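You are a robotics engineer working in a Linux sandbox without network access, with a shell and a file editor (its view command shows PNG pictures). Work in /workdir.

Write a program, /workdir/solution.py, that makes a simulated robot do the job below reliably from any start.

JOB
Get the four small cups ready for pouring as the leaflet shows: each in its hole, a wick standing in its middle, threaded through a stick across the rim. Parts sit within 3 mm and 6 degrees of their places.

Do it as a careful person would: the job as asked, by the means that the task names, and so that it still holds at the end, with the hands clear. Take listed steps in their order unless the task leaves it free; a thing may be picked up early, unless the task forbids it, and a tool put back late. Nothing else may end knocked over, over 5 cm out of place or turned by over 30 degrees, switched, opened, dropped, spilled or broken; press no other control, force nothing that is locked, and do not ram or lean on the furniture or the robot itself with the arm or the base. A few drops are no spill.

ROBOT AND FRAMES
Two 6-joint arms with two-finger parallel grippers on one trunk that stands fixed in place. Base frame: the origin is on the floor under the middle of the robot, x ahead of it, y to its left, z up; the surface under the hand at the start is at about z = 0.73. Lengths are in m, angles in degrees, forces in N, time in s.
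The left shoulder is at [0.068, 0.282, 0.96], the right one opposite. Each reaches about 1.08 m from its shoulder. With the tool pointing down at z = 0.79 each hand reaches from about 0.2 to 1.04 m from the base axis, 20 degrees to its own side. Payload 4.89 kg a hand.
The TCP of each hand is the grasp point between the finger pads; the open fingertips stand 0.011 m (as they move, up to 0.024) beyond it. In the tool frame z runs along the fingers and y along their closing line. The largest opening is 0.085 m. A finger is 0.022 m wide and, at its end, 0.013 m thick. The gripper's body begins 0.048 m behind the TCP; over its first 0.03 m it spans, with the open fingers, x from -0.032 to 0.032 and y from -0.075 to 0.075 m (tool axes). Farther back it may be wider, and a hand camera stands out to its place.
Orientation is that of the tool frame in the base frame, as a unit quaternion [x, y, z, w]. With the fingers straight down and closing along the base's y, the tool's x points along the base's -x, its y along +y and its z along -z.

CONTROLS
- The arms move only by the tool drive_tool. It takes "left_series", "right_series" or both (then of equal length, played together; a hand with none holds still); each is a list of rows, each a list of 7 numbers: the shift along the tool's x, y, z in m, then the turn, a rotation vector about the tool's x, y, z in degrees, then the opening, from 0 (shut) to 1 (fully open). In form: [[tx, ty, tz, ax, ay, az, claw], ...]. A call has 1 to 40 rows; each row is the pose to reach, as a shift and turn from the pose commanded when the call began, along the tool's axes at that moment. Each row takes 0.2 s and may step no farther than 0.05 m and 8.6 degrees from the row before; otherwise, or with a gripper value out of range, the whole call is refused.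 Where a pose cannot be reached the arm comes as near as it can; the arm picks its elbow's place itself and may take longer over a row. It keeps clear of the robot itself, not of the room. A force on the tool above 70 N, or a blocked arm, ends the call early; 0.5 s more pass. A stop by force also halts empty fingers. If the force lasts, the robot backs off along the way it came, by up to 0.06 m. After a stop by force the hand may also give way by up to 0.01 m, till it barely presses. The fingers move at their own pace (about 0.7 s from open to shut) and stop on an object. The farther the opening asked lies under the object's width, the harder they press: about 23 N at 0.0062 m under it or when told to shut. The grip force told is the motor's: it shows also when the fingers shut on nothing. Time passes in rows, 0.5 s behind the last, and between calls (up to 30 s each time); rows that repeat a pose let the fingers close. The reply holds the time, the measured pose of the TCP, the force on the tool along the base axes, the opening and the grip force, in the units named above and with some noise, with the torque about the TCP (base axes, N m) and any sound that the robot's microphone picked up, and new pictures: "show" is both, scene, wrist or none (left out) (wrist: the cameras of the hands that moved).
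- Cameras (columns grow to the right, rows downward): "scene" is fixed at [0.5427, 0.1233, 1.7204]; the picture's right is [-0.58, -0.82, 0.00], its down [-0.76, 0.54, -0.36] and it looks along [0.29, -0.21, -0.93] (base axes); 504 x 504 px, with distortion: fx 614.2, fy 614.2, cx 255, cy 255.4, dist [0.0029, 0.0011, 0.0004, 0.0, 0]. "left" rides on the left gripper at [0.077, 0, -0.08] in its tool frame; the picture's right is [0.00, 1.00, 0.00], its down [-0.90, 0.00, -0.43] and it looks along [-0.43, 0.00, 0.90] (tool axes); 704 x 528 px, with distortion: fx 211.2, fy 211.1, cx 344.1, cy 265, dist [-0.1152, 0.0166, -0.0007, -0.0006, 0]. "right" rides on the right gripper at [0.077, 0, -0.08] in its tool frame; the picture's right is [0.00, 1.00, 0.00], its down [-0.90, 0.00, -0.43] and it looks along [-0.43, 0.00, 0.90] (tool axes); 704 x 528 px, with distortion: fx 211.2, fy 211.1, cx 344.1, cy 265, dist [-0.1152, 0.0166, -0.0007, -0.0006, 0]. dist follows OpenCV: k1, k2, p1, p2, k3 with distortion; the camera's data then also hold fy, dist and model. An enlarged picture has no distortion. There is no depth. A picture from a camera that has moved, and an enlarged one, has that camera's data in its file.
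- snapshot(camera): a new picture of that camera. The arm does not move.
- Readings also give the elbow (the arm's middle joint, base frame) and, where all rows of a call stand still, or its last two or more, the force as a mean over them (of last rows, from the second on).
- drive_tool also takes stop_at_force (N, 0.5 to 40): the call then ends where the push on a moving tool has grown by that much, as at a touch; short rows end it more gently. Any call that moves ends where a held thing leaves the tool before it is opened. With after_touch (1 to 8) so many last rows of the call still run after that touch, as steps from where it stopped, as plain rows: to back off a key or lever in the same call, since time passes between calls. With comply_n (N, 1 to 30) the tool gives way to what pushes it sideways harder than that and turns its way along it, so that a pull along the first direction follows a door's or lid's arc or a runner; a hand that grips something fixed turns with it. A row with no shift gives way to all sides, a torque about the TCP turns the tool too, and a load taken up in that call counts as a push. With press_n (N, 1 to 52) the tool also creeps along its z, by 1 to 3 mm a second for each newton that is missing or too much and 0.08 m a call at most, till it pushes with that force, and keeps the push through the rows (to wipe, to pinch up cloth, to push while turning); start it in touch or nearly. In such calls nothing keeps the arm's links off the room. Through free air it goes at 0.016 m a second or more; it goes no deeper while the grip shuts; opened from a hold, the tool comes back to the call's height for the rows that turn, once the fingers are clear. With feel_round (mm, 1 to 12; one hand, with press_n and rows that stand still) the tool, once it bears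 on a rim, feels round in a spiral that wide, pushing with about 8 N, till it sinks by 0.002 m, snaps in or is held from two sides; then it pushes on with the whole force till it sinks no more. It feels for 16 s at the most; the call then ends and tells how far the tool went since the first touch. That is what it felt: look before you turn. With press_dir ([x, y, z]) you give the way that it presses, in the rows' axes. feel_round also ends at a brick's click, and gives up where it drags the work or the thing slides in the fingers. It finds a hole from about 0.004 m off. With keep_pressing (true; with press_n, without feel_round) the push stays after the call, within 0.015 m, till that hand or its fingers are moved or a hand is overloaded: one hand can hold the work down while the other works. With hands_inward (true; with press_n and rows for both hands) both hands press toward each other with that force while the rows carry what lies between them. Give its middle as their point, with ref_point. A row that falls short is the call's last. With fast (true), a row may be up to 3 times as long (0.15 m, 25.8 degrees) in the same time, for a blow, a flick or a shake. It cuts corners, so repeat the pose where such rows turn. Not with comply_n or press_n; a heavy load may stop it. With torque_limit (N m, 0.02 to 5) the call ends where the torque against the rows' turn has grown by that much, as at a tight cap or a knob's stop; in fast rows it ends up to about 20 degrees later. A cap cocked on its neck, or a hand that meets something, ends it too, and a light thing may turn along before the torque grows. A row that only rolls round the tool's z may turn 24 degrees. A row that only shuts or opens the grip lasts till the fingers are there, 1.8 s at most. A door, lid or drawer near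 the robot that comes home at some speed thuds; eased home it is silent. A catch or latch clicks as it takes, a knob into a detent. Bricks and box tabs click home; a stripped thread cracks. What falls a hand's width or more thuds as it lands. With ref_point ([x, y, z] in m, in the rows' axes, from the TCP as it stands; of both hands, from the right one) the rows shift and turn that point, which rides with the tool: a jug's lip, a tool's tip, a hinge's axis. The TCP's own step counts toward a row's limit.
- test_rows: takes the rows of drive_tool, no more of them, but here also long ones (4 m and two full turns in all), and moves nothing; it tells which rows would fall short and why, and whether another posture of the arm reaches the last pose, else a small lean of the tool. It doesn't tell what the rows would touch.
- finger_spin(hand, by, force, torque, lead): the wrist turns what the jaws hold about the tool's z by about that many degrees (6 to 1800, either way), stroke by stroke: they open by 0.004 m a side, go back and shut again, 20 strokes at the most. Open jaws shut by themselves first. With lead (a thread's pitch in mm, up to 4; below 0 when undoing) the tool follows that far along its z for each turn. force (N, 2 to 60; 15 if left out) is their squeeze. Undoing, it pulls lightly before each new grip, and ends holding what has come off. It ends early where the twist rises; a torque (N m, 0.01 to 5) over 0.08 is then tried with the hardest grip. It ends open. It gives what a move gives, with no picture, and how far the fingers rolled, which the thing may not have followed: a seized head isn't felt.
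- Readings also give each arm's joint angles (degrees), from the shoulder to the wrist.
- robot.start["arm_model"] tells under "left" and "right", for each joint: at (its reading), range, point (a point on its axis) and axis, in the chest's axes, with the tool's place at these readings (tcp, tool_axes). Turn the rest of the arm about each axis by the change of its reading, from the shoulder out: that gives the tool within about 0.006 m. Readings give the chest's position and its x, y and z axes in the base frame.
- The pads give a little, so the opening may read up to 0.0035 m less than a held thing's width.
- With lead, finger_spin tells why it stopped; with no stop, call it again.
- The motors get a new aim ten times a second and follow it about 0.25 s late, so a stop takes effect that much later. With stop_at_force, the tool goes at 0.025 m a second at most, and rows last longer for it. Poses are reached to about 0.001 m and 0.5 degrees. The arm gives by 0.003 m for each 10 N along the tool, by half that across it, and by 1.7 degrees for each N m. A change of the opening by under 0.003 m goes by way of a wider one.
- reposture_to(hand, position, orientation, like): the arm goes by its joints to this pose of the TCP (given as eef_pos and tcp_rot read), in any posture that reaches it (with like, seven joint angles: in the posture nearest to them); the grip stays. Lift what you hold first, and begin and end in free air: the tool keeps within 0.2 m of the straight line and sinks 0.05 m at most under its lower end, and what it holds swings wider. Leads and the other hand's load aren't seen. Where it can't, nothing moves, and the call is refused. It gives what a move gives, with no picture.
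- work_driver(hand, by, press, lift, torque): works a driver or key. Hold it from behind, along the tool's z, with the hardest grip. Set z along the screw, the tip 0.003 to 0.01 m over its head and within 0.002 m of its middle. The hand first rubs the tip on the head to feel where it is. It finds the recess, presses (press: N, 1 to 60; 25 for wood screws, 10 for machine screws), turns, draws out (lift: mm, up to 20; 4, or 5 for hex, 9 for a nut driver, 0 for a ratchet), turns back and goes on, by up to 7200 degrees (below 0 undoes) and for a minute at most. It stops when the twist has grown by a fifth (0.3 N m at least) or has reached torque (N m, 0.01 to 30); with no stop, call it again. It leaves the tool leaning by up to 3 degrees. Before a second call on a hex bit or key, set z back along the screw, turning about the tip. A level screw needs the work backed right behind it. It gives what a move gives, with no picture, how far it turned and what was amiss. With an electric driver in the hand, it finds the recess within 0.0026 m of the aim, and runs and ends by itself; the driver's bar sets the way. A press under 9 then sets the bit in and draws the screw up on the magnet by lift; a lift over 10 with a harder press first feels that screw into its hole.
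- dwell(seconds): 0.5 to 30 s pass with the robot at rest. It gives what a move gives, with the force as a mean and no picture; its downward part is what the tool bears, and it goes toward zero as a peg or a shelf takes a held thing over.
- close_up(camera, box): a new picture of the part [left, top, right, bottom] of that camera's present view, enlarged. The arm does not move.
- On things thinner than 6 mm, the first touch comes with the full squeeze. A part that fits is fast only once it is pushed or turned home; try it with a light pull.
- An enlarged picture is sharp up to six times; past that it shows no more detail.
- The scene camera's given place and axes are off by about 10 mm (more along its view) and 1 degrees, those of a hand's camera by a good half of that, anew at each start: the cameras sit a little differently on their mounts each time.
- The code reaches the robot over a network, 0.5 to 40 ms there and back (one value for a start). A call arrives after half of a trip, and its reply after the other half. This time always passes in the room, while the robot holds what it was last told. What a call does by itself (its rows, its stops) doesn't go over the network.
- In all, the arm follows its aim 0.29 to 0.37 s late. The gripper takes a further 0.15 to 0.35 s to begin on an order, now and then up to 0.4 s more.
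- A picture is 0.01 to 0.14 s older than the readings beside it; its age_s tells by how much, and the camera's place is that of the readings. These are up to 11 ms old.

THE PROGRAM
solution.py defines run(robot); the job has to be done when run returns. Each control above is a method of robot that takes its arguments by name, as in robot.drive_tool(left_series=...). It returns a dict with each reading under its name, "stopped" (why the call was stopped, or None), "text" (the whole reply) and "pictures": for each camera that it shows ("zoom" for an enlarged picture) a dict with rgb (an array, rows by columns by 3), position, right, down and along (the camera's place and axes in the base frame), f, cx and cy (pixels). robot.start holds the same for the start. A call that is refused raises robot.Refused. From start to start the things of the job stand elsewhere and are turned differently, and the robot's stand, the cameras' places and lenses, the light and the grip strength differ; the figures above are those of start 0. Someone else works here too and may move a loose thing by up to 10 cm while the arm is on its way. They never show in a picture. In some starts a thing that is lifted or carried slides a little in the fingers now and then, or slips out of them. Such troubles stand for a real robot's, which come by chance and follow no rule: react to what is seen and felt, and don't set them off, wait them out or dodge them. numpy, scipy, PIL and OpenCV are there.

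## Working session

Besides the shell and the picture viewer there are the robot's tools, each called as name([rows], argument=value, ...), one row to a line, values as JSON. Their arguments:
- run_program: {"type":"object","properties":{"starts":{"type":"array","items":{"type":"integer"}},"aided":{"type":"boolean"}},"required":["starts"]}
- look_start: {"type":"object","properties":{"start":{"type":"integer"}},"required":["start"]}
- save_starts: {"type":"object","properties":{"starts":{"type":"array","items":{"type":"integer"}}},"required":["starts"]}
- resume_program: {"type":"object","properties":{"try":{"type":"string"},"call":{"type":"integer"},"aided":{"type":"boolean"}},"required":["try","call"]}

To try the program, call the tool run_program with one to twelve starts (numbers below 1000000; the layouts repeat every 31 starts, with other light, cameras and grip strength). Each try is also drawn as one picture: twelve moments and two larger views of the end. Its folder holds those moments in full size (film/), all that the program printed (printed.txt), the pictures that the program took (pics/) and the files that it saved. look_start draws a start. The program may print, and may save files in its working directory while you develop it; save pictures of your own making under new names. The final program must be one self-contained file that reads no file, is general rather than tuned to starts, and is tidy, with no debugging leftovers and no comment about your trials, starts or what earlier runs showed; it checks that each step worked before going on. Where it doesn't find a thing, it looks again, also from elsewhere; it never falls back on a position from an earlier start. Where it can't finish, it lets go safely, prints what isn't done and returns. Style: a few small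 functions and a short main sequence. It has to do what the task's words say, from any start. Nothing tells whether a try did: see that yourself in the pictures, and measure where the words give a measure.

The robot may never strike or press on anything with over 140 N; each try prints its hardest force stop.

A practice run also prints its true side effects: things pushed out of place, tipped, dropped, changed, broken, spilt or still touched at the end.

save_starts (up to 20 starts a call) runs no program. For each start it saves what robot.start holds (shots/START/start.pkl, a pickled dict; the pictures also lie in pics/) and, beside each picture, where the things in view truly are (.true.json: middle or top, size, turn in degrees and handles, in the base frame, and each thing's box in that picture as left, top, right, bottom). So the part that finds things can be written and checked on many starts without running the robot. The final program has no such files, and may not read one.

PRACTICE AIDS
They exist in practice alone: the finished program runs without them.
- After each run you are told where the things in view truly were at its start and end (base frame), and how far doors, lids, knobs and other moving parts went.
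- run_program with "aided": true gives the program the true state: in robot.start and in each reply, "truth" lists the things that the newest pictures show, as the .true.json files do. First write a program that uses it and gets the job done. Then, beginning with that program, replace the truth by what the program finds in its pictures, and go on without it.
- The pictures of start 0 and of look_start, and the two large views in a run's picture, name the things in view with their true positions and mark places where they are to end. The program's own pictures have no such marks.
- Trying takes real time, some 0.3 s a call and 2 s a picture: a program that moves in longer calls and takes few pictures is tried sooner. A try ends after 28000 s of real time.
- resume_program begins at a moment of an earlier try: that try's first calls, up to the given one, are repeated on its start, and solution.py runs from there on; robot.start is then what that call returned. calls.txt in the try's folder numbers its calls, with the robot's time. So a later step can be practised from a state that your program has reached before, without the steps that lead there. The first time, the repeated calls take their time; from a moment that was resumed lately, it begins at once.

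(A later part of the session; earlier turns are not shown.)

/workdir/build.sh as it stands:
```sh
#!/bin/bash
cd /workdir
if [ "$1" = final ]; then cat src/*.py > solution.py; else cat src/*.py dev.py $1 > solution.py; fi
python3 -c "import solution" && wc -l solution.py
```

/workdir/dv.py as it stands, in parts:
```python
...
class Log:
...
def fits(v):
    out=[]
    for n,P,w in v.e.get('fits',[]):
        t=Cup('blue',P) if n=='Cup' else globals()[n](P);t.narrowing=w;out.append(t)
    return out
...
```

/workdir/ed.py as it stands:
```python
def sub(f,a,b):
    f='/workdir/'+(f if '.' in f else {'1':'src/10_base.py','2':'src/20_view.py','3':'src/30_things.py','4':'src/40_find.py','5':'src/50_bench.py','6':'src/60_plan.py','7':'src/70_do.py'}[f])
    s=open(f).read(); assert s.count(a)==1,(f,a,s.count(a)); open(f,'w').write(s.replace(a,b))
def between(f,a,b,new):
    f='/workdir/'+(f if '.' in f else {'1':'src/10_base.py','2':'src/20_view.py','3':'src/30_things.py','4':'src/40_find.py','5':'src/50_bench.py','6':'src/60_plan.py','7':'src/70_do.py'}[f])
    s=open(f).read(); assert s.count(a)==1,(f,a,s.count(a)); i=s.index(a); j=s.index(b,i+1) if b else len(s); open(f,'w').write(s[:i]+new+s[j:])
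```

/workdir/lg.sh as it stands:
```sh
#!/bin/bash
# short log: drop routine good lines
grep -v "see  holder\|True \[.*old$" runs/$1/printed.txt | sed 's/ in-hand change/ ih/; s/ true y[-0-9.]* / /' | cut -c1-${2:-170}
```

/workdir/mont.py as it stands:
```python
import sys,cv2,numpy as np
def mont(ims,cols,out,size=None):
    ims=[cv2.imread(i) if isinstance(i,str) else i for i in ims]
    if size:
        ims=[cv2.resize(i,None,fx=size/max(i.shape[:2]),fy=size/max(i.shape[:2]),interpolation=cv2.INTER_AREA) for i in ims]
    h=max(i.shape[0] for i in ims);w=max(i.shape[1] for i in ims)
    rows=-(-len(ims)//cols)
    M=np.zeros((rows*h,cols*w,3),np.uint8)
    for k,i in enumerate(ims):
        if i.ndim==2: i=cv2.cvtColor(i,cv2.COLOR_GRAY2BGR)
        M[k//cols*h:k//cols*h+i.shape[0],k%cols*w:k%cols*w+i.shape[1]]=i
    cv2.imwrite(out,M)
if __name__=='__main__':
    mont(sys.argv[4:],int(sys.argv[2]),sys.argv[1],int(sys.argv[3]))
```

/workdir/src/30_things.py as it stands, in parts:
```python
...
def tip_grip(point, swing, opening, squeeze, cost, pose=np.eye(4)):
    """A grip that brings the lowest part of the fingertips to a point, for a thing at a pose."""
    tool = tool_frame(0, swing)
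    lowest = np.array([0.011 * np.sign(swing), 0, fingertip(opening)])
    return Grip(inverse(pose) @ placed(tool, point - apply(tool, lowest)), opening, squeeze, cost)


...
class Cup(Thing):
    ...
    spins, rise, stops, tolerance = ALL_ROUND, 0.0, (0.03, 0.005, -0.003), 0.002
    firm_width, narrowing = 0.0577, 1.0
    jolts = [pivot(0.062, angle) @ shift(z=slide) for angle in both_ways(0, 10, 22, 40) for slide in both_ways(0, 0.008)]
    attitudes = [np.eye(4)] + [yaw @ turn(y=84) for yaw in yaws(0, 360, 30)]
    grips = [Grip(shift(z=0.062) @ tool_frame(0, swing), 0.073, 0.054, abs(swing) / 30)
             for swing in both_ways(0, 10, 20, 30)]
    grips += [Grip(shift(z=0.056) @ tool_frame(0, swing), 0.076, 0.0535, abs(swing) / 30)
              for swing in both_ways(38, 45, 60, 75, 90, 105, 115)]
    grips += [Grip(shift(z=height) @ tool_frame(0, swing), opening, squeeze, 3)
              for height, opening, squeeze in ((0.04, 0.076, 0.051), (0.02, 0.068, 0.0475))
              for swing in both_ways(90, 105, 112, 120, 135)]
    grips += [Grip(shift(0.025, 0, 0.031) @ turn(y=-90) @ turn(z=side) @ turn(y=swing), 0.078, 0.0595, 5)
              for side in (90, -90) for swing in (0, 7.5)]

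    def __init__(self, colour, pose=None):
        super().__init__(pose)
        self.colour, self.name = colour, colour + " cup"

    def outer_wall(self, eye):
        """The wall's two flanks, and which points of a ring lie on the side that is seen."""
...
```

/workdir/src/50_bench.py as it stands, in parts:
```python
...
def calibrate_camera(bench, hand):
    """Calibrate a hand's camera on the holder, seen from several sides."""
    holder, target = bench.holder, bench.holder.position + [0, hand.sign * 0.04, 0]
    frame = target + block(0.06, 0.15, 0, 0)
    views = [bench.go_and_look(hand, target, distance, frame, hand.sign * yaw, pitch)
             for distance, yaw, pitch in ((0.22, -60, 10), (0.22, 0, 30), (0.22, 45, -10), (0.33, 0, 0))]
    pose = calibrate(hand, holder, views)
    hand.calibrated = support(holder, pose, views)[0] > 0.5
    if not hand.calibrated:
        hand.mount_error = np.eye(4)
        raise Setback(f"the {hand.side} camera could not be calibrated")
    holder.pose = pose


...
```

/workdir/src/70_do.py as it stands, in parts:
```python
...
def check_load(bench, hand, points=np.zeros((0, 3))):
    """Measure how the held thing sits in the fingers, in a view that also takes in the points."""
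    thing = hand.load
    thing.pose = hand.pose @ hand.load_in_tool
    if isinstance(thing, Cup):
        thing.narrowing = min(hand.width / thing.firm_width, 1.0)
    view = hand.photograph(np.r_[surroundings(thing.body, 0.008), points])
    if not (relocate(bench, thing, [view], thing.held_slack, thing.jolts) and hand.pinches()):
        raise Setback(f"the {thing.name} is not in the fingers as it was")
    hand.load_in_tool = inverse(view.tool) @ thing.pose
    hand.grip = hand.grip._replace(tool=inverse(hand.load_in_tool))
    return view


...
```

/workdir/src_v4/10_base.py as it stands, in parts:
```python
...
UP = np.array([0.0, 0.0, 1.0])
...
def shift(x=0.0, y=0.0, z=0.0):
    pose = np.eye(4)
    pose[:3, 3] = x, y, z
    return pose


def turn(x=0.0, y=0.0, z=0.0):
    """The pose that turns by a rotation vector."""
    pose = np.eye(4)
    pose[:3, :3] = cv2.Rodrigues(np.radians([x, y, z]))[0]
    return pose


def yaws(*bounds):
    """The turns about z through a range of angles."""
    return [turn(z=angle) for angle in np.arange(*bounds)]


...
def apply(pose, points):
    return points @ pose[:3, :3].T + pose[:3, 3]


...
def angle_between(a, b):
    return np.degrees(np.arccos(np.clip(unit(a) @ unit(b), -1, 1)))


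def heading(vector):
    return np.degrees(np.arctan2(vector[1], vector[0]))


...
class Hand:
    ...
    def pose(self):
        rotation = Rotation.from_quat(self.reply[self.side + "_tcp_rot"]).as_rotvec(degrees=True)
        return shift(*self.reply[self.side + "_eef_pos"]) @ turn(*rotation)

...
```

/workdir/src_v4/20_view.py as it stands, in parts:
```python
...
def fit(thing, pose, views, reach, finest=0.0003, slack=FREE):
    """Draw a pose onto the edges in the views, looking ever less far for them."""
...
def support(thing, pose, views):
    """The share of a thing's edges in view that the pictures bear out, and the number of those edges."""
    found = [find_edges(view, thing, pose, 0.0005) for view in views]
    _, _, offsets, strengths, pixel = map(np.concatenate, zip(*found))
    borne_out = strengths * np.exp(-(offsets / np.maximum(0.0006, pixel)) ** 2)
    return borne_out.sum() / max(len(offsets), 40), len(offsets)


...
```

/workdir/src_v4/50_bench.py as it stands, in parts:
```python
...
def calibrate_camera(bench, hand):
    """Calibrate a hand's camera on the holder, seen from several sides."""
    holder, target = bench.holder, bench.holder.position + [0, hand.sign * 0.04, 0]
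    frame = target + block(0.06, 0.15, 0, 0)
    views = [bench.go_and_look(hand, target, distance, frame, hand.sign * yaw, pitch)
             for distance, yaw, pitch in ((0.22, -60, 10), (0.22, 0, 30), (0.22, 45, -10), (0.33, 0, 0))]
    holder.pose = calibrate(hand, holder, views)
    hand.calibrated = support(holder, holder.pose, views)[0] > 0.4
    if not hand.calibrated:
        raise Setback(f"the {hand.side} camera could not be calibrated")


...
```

run_program(starts=[17,48], aided=true)

```text
start 17: the program ran to its end; ended at 723 s after 384 calls; force stops 0; side effects: none; picture: runs/020_start17/film.png
truly, at the start (base frame, m): small paper cup middle [0.895, -0.096, 0.77], turned 0.0 degrees; long wick middle [0.77, 0.195, 0.784], turned 0.0 degrees; drilled craft stick middle [0.762, -0.358, 0.74], turned -24.0 degrees; small paper cup middle [0.877, 0.063, 0.77], turned -5.0 degrees; long wick middle [0.813, 0.147, 0.784], turned 0.0 degrees; drilled craft stick middle [0.811, -0.31, 0.752], turned -90.0 degrees; small paper cup middle [0.939, -0.196, 0.77], turned -146.0 degrees; long wick middle [0.856, 0.195, 0.784], turned 0.0 degrees; drilled craft stick middle [0.909, -0.407, 0.737], turned -112.0 degrees; small paper cup middle [0.974, -0.063, 0.756], turned -68.0 degrees; long wick middle [0.899, 0.147, 0.784], turned 0.0 degrees; drilled craft stick middle [0.984, -0.382, 0.732], turned 71.0 degrees; polka dot cup holder middle [0.787, -0.055, 0.753], turned -90.0 degrees; cup board middle [0.835, -0.07, 0.74], turned -90.0 degrees
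truly, at the end (base frame, m): small paper cup middle [0.787, 0.07, 0.778], turned 14.0 degrees; long wick middle [0.77, 0.195, 0.784], turned 0.0 degrees; drilled craft stick middle [0.762, -0.358, 0.74], turned -24.0 degrees; small paper cup middle [0.788, -0.014, 0.778], turned -6.0 degrees; long wick middle [0.813, 0.147, 0.784], turned 0.0 degrees; drilled craft stick middle [0.811, -0.31, 0.752], turned -90.0 degrees; small paper cup middle [0.786, -0.097, 0.778], turned -130.0 degrees; long wick middle [0.856, 0.195, 0.784], turned 0.0 degrees; drilled craft stick middle [0.909, -0.407, 0.737], turned -112.0 degrees; small paper cup middle [0.787, -0.179, 0.778], turned -58.0 degrees; long wick middle [0.899, 0.147, 0.784], turned 0.0 degrees; drilled craft stick middle [0.984, -0.382, 0.732], turned 71.0 degrees
874.5 -5.4 762.0 y59.1 t84.9) err [ 0.3  0.1 -0.2] true y-34.0 t84
  plan 0s c6.4 right yellow cup -> (874.5 -113.2 763.0 y120.0 t84.0) grip [25.  0. 31.] open 78 yaw/lean 148 16 -> 30 6 call 339
    see  yellow cup [128] True 0.64 (873.3 -7.4 764.0 y59.5 t84.9) err [-1.1 -1.8  1.8] true y-34.0 t84
    picked w59.2 f0.5 vs plan [ 0.1  0.1 -0. ]
    see held yellow cup [129] True 0.66 (869.2 -13.3 879.4 y175.4 t82.4) err [-0.1  0.1  1.5] true y-33.0 t84 in-hand change [-0.8 -0.9  2.2] [ 2.3 -0.   0.5] w59.2
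    see held yellow cup [130] True 0.64 (875.1 -113.6 792.1 y119.9 t82.3) err [ 0.1 -1.4  1.3] true y-150.0 t85 in-hand change [-0.3 -0.9  0.9] [1.8 0.  0.9] w59.2
      stop: stopped in row 6 (right hand): the held thing left the tool; the commanded pose is now the [ 887.9 -138.   791.6] [0.8, -0.1, -0.1]
    release at [-0.3 -0.1 -0.6] touch call 353
    see  yellow cup [131, 132] True 0.75 (869.4 -115.7 762.7 y119.9 t84.3) err [-0.3  0.1  0.8] true y-148.0 t84
  plan 0s c3.1 right yellow cup -> 3 grip [ 0.  0. 56.] open 76 yaw/lean -51 41 -> 45 45 call 359
    see  yellow cup [133] True 0.71 (869.3 -116.3 763.4 y-58.2 t84.3) err [-0.4 -0.5  1.4] true y-148.0 t84
      stop: stopped in row 3 (right hand): the held thing left the tool; the commanded pose is now the [ 899.6 -161.6  769.6] [1.2, 0.4, 1.6]
    picked w55.0 f0.5 vs plan [-0.4  0.3 -0.6]
    see held yellow cup [134] True 0.84 (843.6 -131.6 880.2 y10.6 t84.0) err [ 0.4  0.5 -0.6] true y-147.0 t84 in-hand change [-1.5 -0.2  1.8] [ 1.1 -0.1 -0.3] w55.0
    see held yellow cup [135] True 0.80 (787.1 -178.8 777.5 y45.3 t0.6) err [0.5 1.2 0.5] true y-59.0 t0 in-hand change [-0.   0.2  0.3] [-0.4  0.5  0.3] w55.0
    see  holder [135] True 0.67 (786.5 -54.1 767.5 y0.1 t0.0) err [-0.5  0.9  0.5] true y-90.0 t0
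    release at [ 0.1 -0.1 -0.9] touch call 374
    see  holder [136, 137] True 0.84 (786.7 -54.7 767.5 y0.1 t0.0) err [-0.3  0.3  0.5] true y-90.0 t0
    see  yellow cup [136, 137] True 0.69 (787.1 -178.5 747.6 y45.2 t0.0) err [0.1 0.5 0.6] true y-58.0 t0
  => yellow cup 3 True [0.3 0.7] new
Not done: the wick at the orange cup's hole.
Not done: the stick at the orange cup's hole.
Not done: the wick at the green cup's hole.
Not done: the stick at the green cup's hole.
Not done: the wick at the blue cup's hole.
Not done: the stick at the blue cup's hole.
Not done: the wick at the yellow cup's hole.
Not done: the stick at the yellow cup's hole.
real 924 cpu 110 clock 723 calls 384 pictures 138

start 48: the program ran to its end; ended at 634 s after 334 calls; force stops 0; side effects: none; picture: runs/020_start48/film.png
truly, at the start (base frame, m): small paper cup middle [0.895, -0.096, 0.77], turned 0.0 degrees; long wick middle [0.77, 0.195, 0.784], turned 0.0 degrees; drilled craft stick middle [0.762, -0.358, 0.74], turned -24.0 degrees; small paper cup middle [0.877, 0.063, 0.77], turned -5.0 degrees; long wick middle [0.813, 0.147, 0.784], turned 0.0 degrees; drilled craft stick middle [0.811, -0.31, 0.752], turned -90.0 degrees; small paper cup middle [0.939, -0.196, 0.77], turned -146.0 degrees; long wick middle [0.856, 0.195, 0.784], turned 0.0 degrees; drilled craft stick middle [0.909, -0.407, 0.737], turned -112.0 degrees; small paper cup middle [0.974, -0.063, 0.756], turned -68.0 degrees; long wick middle [0.899, 0.147, 0.784], turned 0.0 degrees; drilled craft stick middle [0.984, -0.382, 0.732], turned 71.0 degrees
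truly, at the end (base frame, m): small paper cup middle [0.787, 0.07, 0.778], turned 14.0 degrees; long wick middle [0.77, 0.195, 0.784], turned 0.0 degrees; drilled craft stick middle [0.762, -0.358, 0.74], turned -24.0 degrees; small paper cup middle [0.787, -0.013, 0.778], turned -5.0 degrees; long wick middle [0.813, 0.147, 0.784], turned 0.0 degrees; drilled craft stick middle [0.811, -0.31, 0.752], turned -90.0 degrees; small paper cup middle [0.788, -0.096, 0.778], turned -129.0 degrees; long wick middle [0.856, 0.195, 0.784], turned 0.0 degrees; drilled craft stick middle [0.909, -0.407, 0.737], turned -112.0 degrees; small paper cup middle [0.788, -0.18, 0.778], turned -16.0 degrees; long wick middle [0.899, 0.147, 0.784], turned 0.0 degrees; drilled craft stick middle [0.984, -0.382, 0.732], turned 71.0 degrees
[ 1.3 -0.6  0.3] true y26.0 t84 in-hand change [ 0.  -0.  -0.1] [0.2 0.  0. ] w58.9
    release at [-0.3  0.2 -1.9] no touch call 272
    see  yellow cup [93, 94] True 0.78 (903.9 -5.7 761.9 y-128.2 t83.8) err [0.6 0.  1.2] true y26.0 t84
no plan 20
    see  yellow cup [95, 96] True 0.80 (904.1 -5.7 761.4 y119.8 t83.7) err [0.8 0.1 0.8] true y26.0 t84
  plan 0s c7.5 left yellow cup -> (890.2 -29.0 763.1 y158.7 t84.0) grip [25.  0. 31.] open 78 yaw/lean -152 31 -> 1 16 call 282
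    see  yellow cup [97] True 0.60 (903.9 -5.0 762.8 y120.2 t83.7) err [0.4 0.6 2.2] true y26.0 t84
    picked w59.5 f0.5 vs plan [ 1.2  0.6 -0.1]
    see held yellow cup [98] True 0.72 (909.5 -14.1 879.5 y-135.8 t81.4) err [-0.7  0.5  0.1] true y26.0 t83 in-hand change [-1.4 -1.   2.3] [ 2.  -0.   1.2] w59.5
    see held yellow cup [99] True 0.72 (889.8 -26.1 793.7 y162.6 t84.8) err [ 0.5  2.  -0.6] true y-177.0 t85 in-hand change [-0.2  2.6  0.4] [-1.1  0.1 -0.9] w59.9
    release at [ 0.   0.1 -2.3] no touch call 301
    see  yellow cup [100, 101] True 0.76 (884.3 -30.3 761.2 y155.2 t83.3) err [ 0.5 -0.1 -0.1] true y-178.0 t84
  plan 0s c4.4 right yellow cup -> 3 grip [ 0.  0. 62.] open 73 yaw/lean -101 54 -> 30 30 call 308
    see  yellow cup [102] True 0.48 (883.8 -31.7 762.3 y-90.9 t83.3) err [ 0.4 -1.5  0.9] true y-178.0 t84
    picked w54.0 f1.3 vs plan [ 1.1 -0.  -0.5]
    see held yellow cup [103] True 0.77 (915.2 -33.5 879.2 y-160.5 t83.8) err [ 0.4 -0.3 -1.4] true y-178.0 t84 in-hand change [-1.3  0.3  1.9] [0.6 0.4 0.7] w54.0
    see held yellow cup [104] True 0.74 (786.8 -178.9 780.5 y30.0 t0.9) err [-0.6 -0.2  1.5] true y-15.0 t0 in-hand change [-0.1  0.1 -1.7] [-0.2 -1.1 -0.1] w54.0
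    see  holder [104] True 0.67 (787.0 -54.6 767.5 y-0.0 t0.0) err [0.  0.4 0.5] true y-90.0 t0
    release at [-0.3 -0.3  1.2] touch call 324
    see  holder [105, 106] True 0.81 (787.4 -54.8 767.5 y0.0 t0.0) err [0.4 0.2 0.5] true y-90.0 t0
    see  yellow cup [105, 106] True 0.62/0.62 (788.1 -179.5 747.6 y30.1 t0.0) err [0.1 0.5 0.6] true y-16.0 t0
  => yellow cup 3 True [ 0.7 -0.2] new
Not done: the wick at the orange cup's hole.
Not done: the stick at the orange cup's hole.
Not done: the wick at the green cup's hole.
Not done: the stick at the green cup's hole.
Not done: the wick at the blue cup's hole.
Not done: the stick at the blue cup's hole.
Not done: the wick at the yellow cup's hole.
Not done: the stick at the yellow cup's hole.
real 775 cpu 78 clock 634 calls 334 pictures 107
```

```bash
cd /workdir && for r in 020_start17 020_start48; do head -3 runs/$r/printed.txt; ./lg.sh $r 190 | awk '/plan.*yellow/{f=1} f' | grep -v "Not done\|found\|wick\|=> " | head -48; done
```

```text
  holder 0.43 (784.2 -54.1 767.0 y-0.9 t0.0)
  cal left (786.8 -54.9 767.2 y-0.1 t0.0) 0.69 [-1.1  2.7 -1.4] [ 0.   0.3 -0.7]
  cal right (787.0 -55.0 767.5 y0.0 t0.0) 0.62 [ -3.3   3.4 -14.4] [ 0.2 -0.2 -0.3]
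  plan 0s c5.7 right yellow cup -> (889.9 -189.0 763.0 y-90.0 t84.0) grip [ 0.  0. 20.] open 68 yaw/lean -14 28 -> -90 28 call 145
    see  yellow cup [52] True 0.81 (943.9 -54.8 754.1 y-14.3 t84.1) err [-0.2  0.6  1.3] t83
    picked w48.3 f2.1 vs plan [-0.1 -0.   0. ]
    see held yellow cup [53] True 0.73 (929.8 -51.8 882.4 y-24.6 t85.7) err [-14.3   2.7   2.7] t84 ih [12.1 -0.3 -8.5] [ 0.8  1.5 -0.3] w48.3
    see held yellow cup [54] True 0.64 (890.0 -193.4 801.2 y140.1 t91.1) err [-0.6 10.6  6.6] t82 ih [-6.7 -0.2 -5.5] [ 1.   7.  -1.2] w48.3
Looking again: the yellow cup has slid too far in the fingers
    see  orange cup [55, 56] True 0.69 (787.0 70.0 747.6 y29.9 t0.0) err [0.  0.  0.6] t0
    see  green cup [57, 58] True 0.66 (787.6 -13.2 747.6 y-30.0 t0.0) err [-0.4  0.8  0.6] t0
    see  blue cup [59, 60] True 0.64 (785.8 -96.2 747.6 y30.0 t0.0) err [-0.2  0.8  0.6] t0
  stock 23s views 61 call 213 missing [0, 0, 0]
    see  yellow cup [81, 82] True 0.78 (892.6 -214.0 761.2 y-91.0 t83.0) err [0.3 0.2 1. ] t84
  plan 0s c5.5 right yellow cup -> (874.5 -86.6 763.0 y60.0 t84.0) grip [ 0.  0. 20.] open 68 yaw/lean -91 7 -> 60 6 call 218
    see  yellow cup [83] True 0.83 (892.7 -214.7 761.9 y-90.4 t83.0) err [ 0.5 -0.5  1.7] t84
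    picked w47.9 f1.3 vs plan [0.  0.  0.1]
    see held yellow cup [84] True 0.57 (892.6 -211.5 885.0 y-83.9 t81.8) err [0.3 3.8 7.3] t84 ih [ 3.4  0.5 -5.6] [-0.9 -1.2 -0.1] w47.9
    see held yellow cup [85] True 0.60 (873.7 -89.6 795.7 y70.2 t81.3) err [-4.4 -5.8 11.4] t86 ih [ 2.4 -0.7 -3.1] [-1.6 -2.4 -0.5] w47.9
Looking again: the yellow cup has slid too far in the fingers
    see  orange cup [86, 87] True 0.69 (786.8 70.0 747.6 y29.9 t0.0) err [-0.2  0.   0.6] t0
    see  green cup [88, 89] True 0.70 (787.7 -13.1 747.6 y-30.0 t0.0) err [-0.3  0.9  0.6] t0
    see  blue cup [90, 91] True 0.61/0.63 (785.9 -96.2 747.6 y30.0 t0.0) err [-0.1  0.8  0.6] t0
  stock 19s views 92 call 286 missing [0, 0, 0]
    see  yellow cup [112, 113] True 0.86 (852.4 -65.2 763.1 y69.6 t84.9) err [0.2 0.8 0.8] t84
no plan 20
    see  yellow cup [114, 115] True 0.88 (852.6 -65.3 761.8 y69.6 t84.0) err [0.3 0.6 0.1] t84
  plan 0s c6.4 right yellow cup -> (905.4 -166.6 763.0 y-139.7 t84.0) grip [25.  0. 31.] open 78 yaw/lean -20 10 -> 29 23 call 295
    see  yellow cup [116] True 0.72 (852.4 -65.8 763.1 y69.9 t84.0) err [0.  0.1 1.3] t84
      stop: stopped in row 10 (right hand): the held thing left the tool; the commanded pose is now th [862.5 -39.4 791. ] [-0.5, 0.3, 0.1]
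    picked w60.0 f1.0 vs plan [-0.1  0.3 -0. ]
    see held yellow cup [117] True 0.74 (847.9 -77.1 878.3 y-110.3 t82.7) err [ 0.2 -1.2  0.3] t83 ih [-0.9 -0.1  1.6] [-1.2 -0.  -0.8] w60.0
    see held yellow cup [118] True 0.75 (905.7 -166.3 792.8 y-140.0 t84.0) err [0.4 0.5 0.1] t84 ih [-0.1 -0.1  0.2] [ 0.  -0.   0.1] w60.0
    release at [-0.1  0.2 -2.3] no touch call 309
    see  yellow cup [119, 120] True 0.78 (906.1 -164.3 762.3 y-140.6 t84.2) err [-0.1  0.5  0.4] t84
  plan 0s c6.0 right yellow cup -> (874.5 -6.6 763.0 y171.3 t84.0) grip [25.  0. 31.] open 78 yaw/lean 29 16 -> -31 16 call 315
    see  yellow cup [121] True 0.69 (905.7 -164.9 763.3 y119.7 t84.2) err [-0.6 -0.1  1.4] t84
    picked w59.3 f0.9 vs plan [ 0.1 -0.2 -0.1]
    see held yellow cup [122] True 0.71 (912.7 -173.4 880.4 y-125.1 t82.9) err [0.2 0.2 0.2] t83 ih [-0.4 -0.3  1.6] [-1.5 -0.  -0.4] w59.3
    see held yellow cup [123] True 0.75 (875.2 -6.8 792.8 y173.7 t83.4) err [ 0.4 -1.   0.3] t84 ih [-0.2  0.3  0.2] [-0.5 -0.  -0.4] w59.3
    release at [-0.1 -0.4 -2.7] no touch call 329
    see  yellow cup [124, 125] True 0.86 (874.2 -5.4 762.8 y168.1 t84.8) err [-0.   0.1  0.7] t84
no plan 20
    see  yellow cup [126, 127] True 0.88 (874.5 -5.4 762.0 y59.1 t84.9) err [ 0.3  0.1 -0.2] t84
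  plan 0s c6.4 right yellow cup -> (874.5 -113.2 763.0 y120.0 t84.0) grip [25.  0. 31.] open 78 yaw/lean 148 16 -> 30 6 call 339
    see  yellow cup [128] True 0.64 (873.3 -7.4 764.0 y59.5 t84.9) err [-1.1 -1.8  1.8] t84
    picked w59.2 f0.5 vs plan [ 0.1  0.1 -0. ]
    see held yellow cup [129] True 0.66 (869.2 -13.3 879.4 y175.4 t82.4) err [-0.1  0.1  1.5] t84 ih [-0.8 -0.9  2.2] [ 2.3 -0.   0.5] w59.2
    see held yellow cup [130] True 0.64 (875.1 -113.6 792.1 y119.9 t82.3) err [ 0.1 -1.4  1.3] t85 ih [-0.3 -0.9  0.9] [1.8 0.  0.9] w59.2
      stop: stopped in row 6 (right hand): the held thing left the tool; the commanded pose is now the [ 887.9 -138.   791.6] [0.8, -0.1, -0.1]
    release at [-0.3 -0.1 -0.6] touch call 353
  holder 0.62 (791.0 -54.5 767.0 y-0.4 t0.0)
  cal left (786.9 -54.8 766.6 y-0.1 t0.0) 0.75 [ 2.  -3.3 -0.6] [ 0.1 -0.3 -0.3]
  cal right (787.3 -54.6 767.5 y-0.0 t0.0) 0.73 [-3.3  3.6  6.2] [ 0.4  0.1 -0.4]
  plan 0s c5.3 right yellow cup -> (874.7 -166.5 763.1 y60.0 t84.0) grip [ 0.  0. 20.] open 68 yaw/lean -14 28 -> 60 28 call 153
    see  yellow cup [52] True 0.72 (943.8 -54.8 754.2 y-14.4 t84.2) err [-0.3  0.5  1.4] t83
      stop: stopped in row 10 (right hand): the held thing left the tool; the commanded pose is now th [963.6 -60.3 755.6] [0.5, -1.2, 1.5]
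    picked w48.4 f1.3 vs plan [ 0.7  0.  -0.1]
    see held yellow cup [53] True 0.62 (941.0 -55.9 881.3 y-21.6 t83.0) err [-2.4 -0.2  1.1] t84 ih [ 2.3 -0.3 -0.3] [ 1.5 -1.2  1.1] w48.4
    see held yellow cup [54] True 0.87 (870.1 -175.8 806.1 y-142.7 t97.2) err [ -5.4 -10.6   7.2] t85 ih [  3.1  -0.4 -16.1] [-4.  13.3 -0.2] w48.4
Looking again: the yellow cup has slid too far in the fingers
    see  orange cup [55, 56] True 0.71 (787.1 70.7 747.6 y29.8 t0.0) err [0.1 0.7 0.6] t0
    see  green cup [57, 58] True 0.68 (787.3 -12.3 747.6 y-30.0 t0.0) err [0.3 0.7 0.6] t0
    see  blue cup [59, 60] True 0.65 (788.3 -95.8 747.6 y29.9 t0.0) err [0.3 0.2 0.6] t0
  stock 24s views 61 call 221 missing [0, 0, 0]
    see  yellow cup [81, 82] True 0.82 (851.6 -144.5 761.1 y70.8 t84.2) err [0.6 0.7 0.2] t84
no plan 20
    see  yellow cup [83, 84] True 0.83 (851.4 -144.6 761.7 y71.0 t83.9) err [0.3 0.6 1. ] t84
  plan 0s c5.9 right yellow cup -> (905.6 -6.5 763.1 y-128.7 t84.0) grip [25.  0. 31.] open 78 yaw/lean -18 16 -> 29 16 call 230
    see  yellow cup [85] True 0.63 (851.2 -145.4 763.0 y71.0 t83.9) err [ 0.3 -0.2  2.3] t84
    picked w59.9 f0.4 vs plan [-0.1 -0.6  0.1]
    see held yellow cup [86] True 0.73 (851.3 -147.4 877.8 y-40.0 t84.0) err [ 1.1 -0.2 -1. ] t84 ih [-1.3 -0.4  2.5] [ 0.3  0.1 -0.1] w59.9
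    see held yellow cup [87] True 0.76 (905.6 -6.6 793.4 y-126.1 t83.4) err [ 0.9 -0.1 -0. ] t84 ih [ 0.1 -0.1 -0.4] [-0.5  0.2 -0.2] w59.9
    release at [ 1.1  0.4 -3.5] no touch call 248
    see  yellow cup [88, 89] True 0.80 (905.6 -5.7 761.7 y-127.9 t83.8) err [0.3 0.1 1. ] t84
  plan 0s c5.7 right yellow cup -> (905.6 -6.5 763.1 y-128.7 t84.0) grip [25.  0. 31.] open 78 yaw/lean 29 16 -> 29 16 call 254
    see  yellow cup [90] True 0.66 (905.1 -6.8 762.9 y119.5 t83.8) err [-0.1 -1.   2.2] t84
    picked w58.9 f1.5 vs plan [ 0.6  0.3 -0. ]
    see held yellow cup [91] True 0.71 (912.9 -16.8 880.5 y-124.6 t82.7) err [ 1.5 -0.2 -0.6] t83 ih [-0.1 -0.9  2.5] [-1.1  0.1  0. ] w58.9
    see held yellow cup [92] True 0.73 (906.7 -7.3 793.1 y-129.0 t84.1) err [ 1.3 -0.6  0.3] t84 ih [ 0.  -0.  -0.1] [0.2 0.  0. ] w58.9
    release at [-0.3  0.2 -1.9] no touch call 272
    see  yellow cup [93, 94] True 0.78 (903.9 -5.7 761.9 y-128.2 t83.8) err [0.6 0.  1.2] t84
no plan 20
    see  yellow cup [95, 96] True 0.80 (904.1 -5.7 761.4 y119.8 t83.7) err [0.8 0.1 0.8] t84
  plan 0s c7.5 left yellow cup -> (890.2 -29.0 763.1 y158.7 t84.0) grip [25.  0. 31.] open 78 yaw/lean -152 31 -> 1 16 call 282
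    see  yellow cup [97] True 0.60 (903.9 -5.0 762.8 y120.2 t83.7) err [0.4 0.6 2.2] t84
    picked w59.5 f0.5 vs plan [ 1.2  0.6 -0.1]
    see held yellow cup [98] True 0.72 (909.5 -14.1 879.5 y-135.8 t81.4) err [-0.7  0.5  0.1] t83 ih [-1.4 -1.   2.3] [ 2.  -0.   1.2] w59.5
    see held yellow cup [99] True 0.72 (889.8 -26.1 793.7 y162.6 t84.8) err [ 0.5  2.  -0.6] t85 ih [-0.2  2.6  0.4] [-1.1  0.1 -0.9] w59.9
    release at [ 0.   0.1 -2.3] no touch call 301
    see  yellow cup [100, 101] True 0.76 (884.3 -30.3 761.2 y155.2 t83.3) err [ 0.5 -0.1 -0.1] t84
  plan 0s c4.4 right yellow cup -> 3 grip [ 0.  0. 62.] open 73 yaw/lean -101 54 -> 30 30 call 308
    see  yellow cup [102] True 0.48 (883.8 -31.7 762.3 y-90.9 t83.3) err [ 0.4 -1.5  0.9] t84
    picked w54.0 f1.3 vs plan [ 1.1 -0.  -0.5]
    see held yellow cup [103] True 0.77 (915.2 -33.5 879.2 y-160.5 t83.8) err [ 0.4 -0.3 -1.4] t84 ih [-1.3  0.3  1.9] [0.6 0.4 0.7] w54.0
    see held yellow cup [104] True 0.74 (786.8 -178.9 780.5 y30.0 t0.9) err [-0.6 -0.2  1.5] t0 ih [-0.1  0.1 -1.7] [-0.2 -1.1 -0.1] w54.0
    release at [-0.3 -0.3  1.2] touch call 324
    see  yellow cup [105, 106] True 0.62/0.62 (788.1 -179.5 747.6 y30.1 t0.0) err [0.1 0.5 0.6] t0
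real 775 cpu 78 clock 634 calls 334 pictures 107
```

```bash
cd /workdir && python3 dv.py 020_start17 3 500 53 54 84 85 117 0
```

```text
(no output)
```

View /workdir/v/a.png

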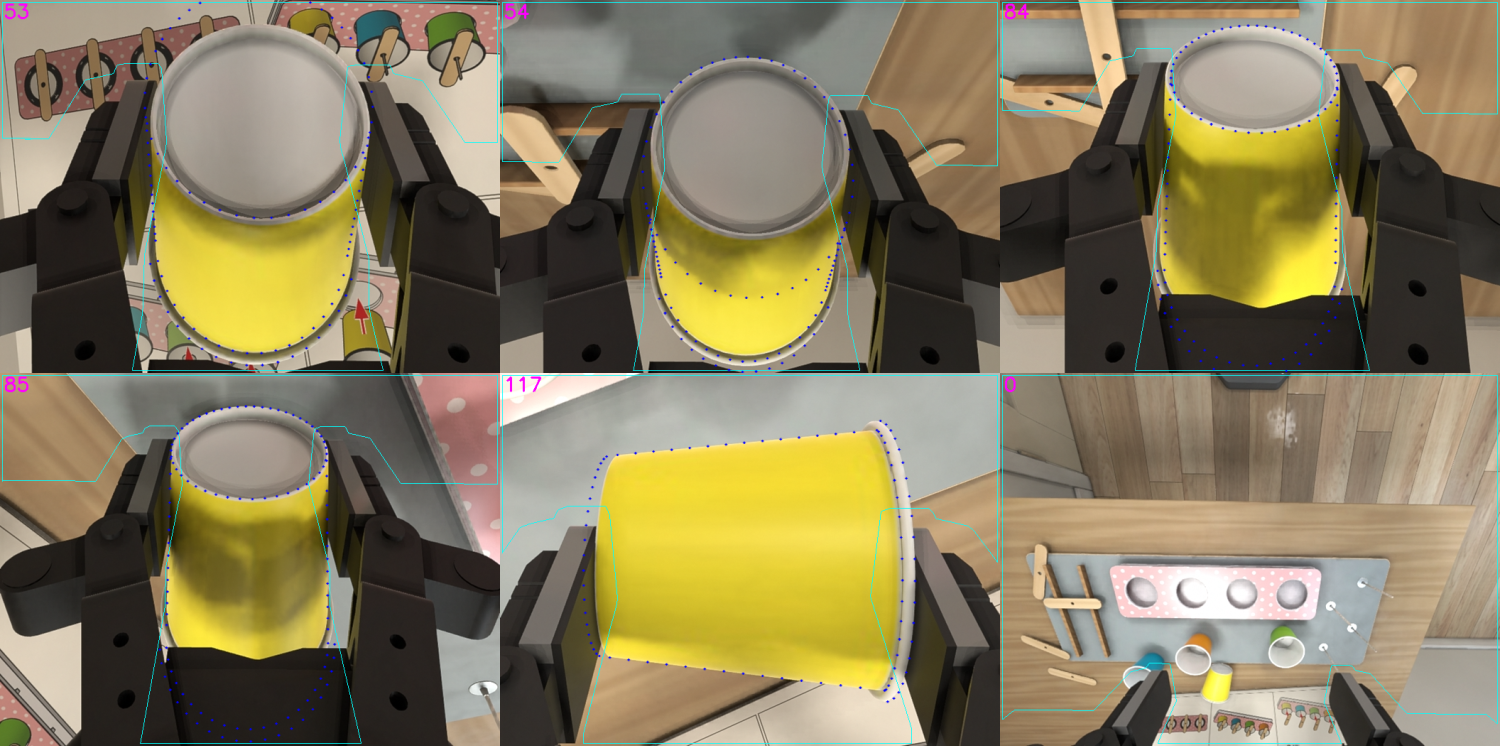

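```bash
cd /workdir && cat > t23.py <<'E'
from dv import *
for run,ks in(('020_start17',(53,54,84,85)),('020_start48',(53,54)),('018_start17',(163,164))):
    L=Log(run)
    for k in ks:
        v=L[k];T=min((t for t in v.e['truth'] if 'paper cup' in t['name']),key=lambda t:-t['centre'][2] if t['tilt']>60 else 0)
        c=fits(v)[0];ax=c.pose[:3,2]*[1,1,0];P=shift(*T['centre'])@turn(z=heading(ax))@turn(y=84)@shift(z=-0.031)
        # orient y along the closing line
        P=max((P@s for s in yaws(0,360,3)),key=lambda p:abs(p[:3,1]@v.tool[:3,1]))
        for n in(1,0.96):
            c.narrowing=n;p=fit(c,shift(0.001,0.001,0.001)@P,[v],0.003,slack=c.held_slack)
            print(run,k,n,(apply(p,0.031*UP)-T['centre'])*1000,'%.1f'%angle_between(p[:3,2],UP),T['tilt'],'%.2f'%support(c,p,[v])[0])
E
python3 t23.py
```

```text
020_start17 53 1 [ 3.11 -0.   -0.6 ] 82.7 84 0.75
020_start17 53 0.96 [ 1.72 -0.22 -0.11] 84.2 84 0.79
020_start17 54 1 [ 0.52 -3.56 -0.66] 82.1 82 0.71
020_start17 54 0.96 [ 0.08 -2.12  0.27] 82.2 82 0.84
020_start17 84 1 [ 0.4  -5.03 -4.73] 85.0 84 0.60
020_start17 84 0.96 [ 0.4  -2.84 -1.73] 83.8 84 0.61
020_start17 85 1 [ 0.86  2.35 -2.76] 85.8 86 0.56
020_start17 85 0.96 [ 0.09  2.3  -2.23] 85.8 86 0.64
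020_start48 53 1 [ 1.1   0.65 -0.52] 84.1 84 0.72
020_start48 53 0.96 [ 1.34  0.42 -0.7 ] 83.5 84 0.78
020_start48 54 1 [ 1.69  3.73 -0.78] 83.1 85 0.72
020_start48 54 0.96 [ 0.74  2.41 -0.12] 83.7 85 0.78
018_start17 163 1 [ 4.2   0.28 -0.97] 82.8 84 0.64
018_start17 163 0.96 [ 3.28 -0.24 -0.8 ] 83.1 84 0.72
018_start17 164 1 [ 0.82 -1.48  0.41] 85.4 85 0.67
018_start17 164 0.96 [ 0.11 -3.04 -0.38] 84.1 85 0.76
```

```bash
cd /workdir && python3 - <<'E'
from ed import *
sub('7',"thing.narrowing = min(hand.width / thing.firm_width, 1.0)","thing.narrowing = np.clip(hand.width / thing.firm_width, 0.935, 1.0)")
sub('3',"""opening, squeeze, 3)
              for height, opening, squeeze in ((0.04, 0.076, 0.051), (0.02, 0.068, 0.0475))""","""opening, squeeze, cost)
              for height, opening, squeeze, cost in ((0.04, 0.076, 0.051, 3), (0.02, 0.068, 0.0475, 3.8))""")
sub('3',"0.078, 0.0595, 5)","0.078, 0.0585, 4)")
sub('5',"pose, views)[0] > 0.5\n","pose, views)[0] > 0.4\n")
E
./build.sh
```

```text
1756 solution.py
```

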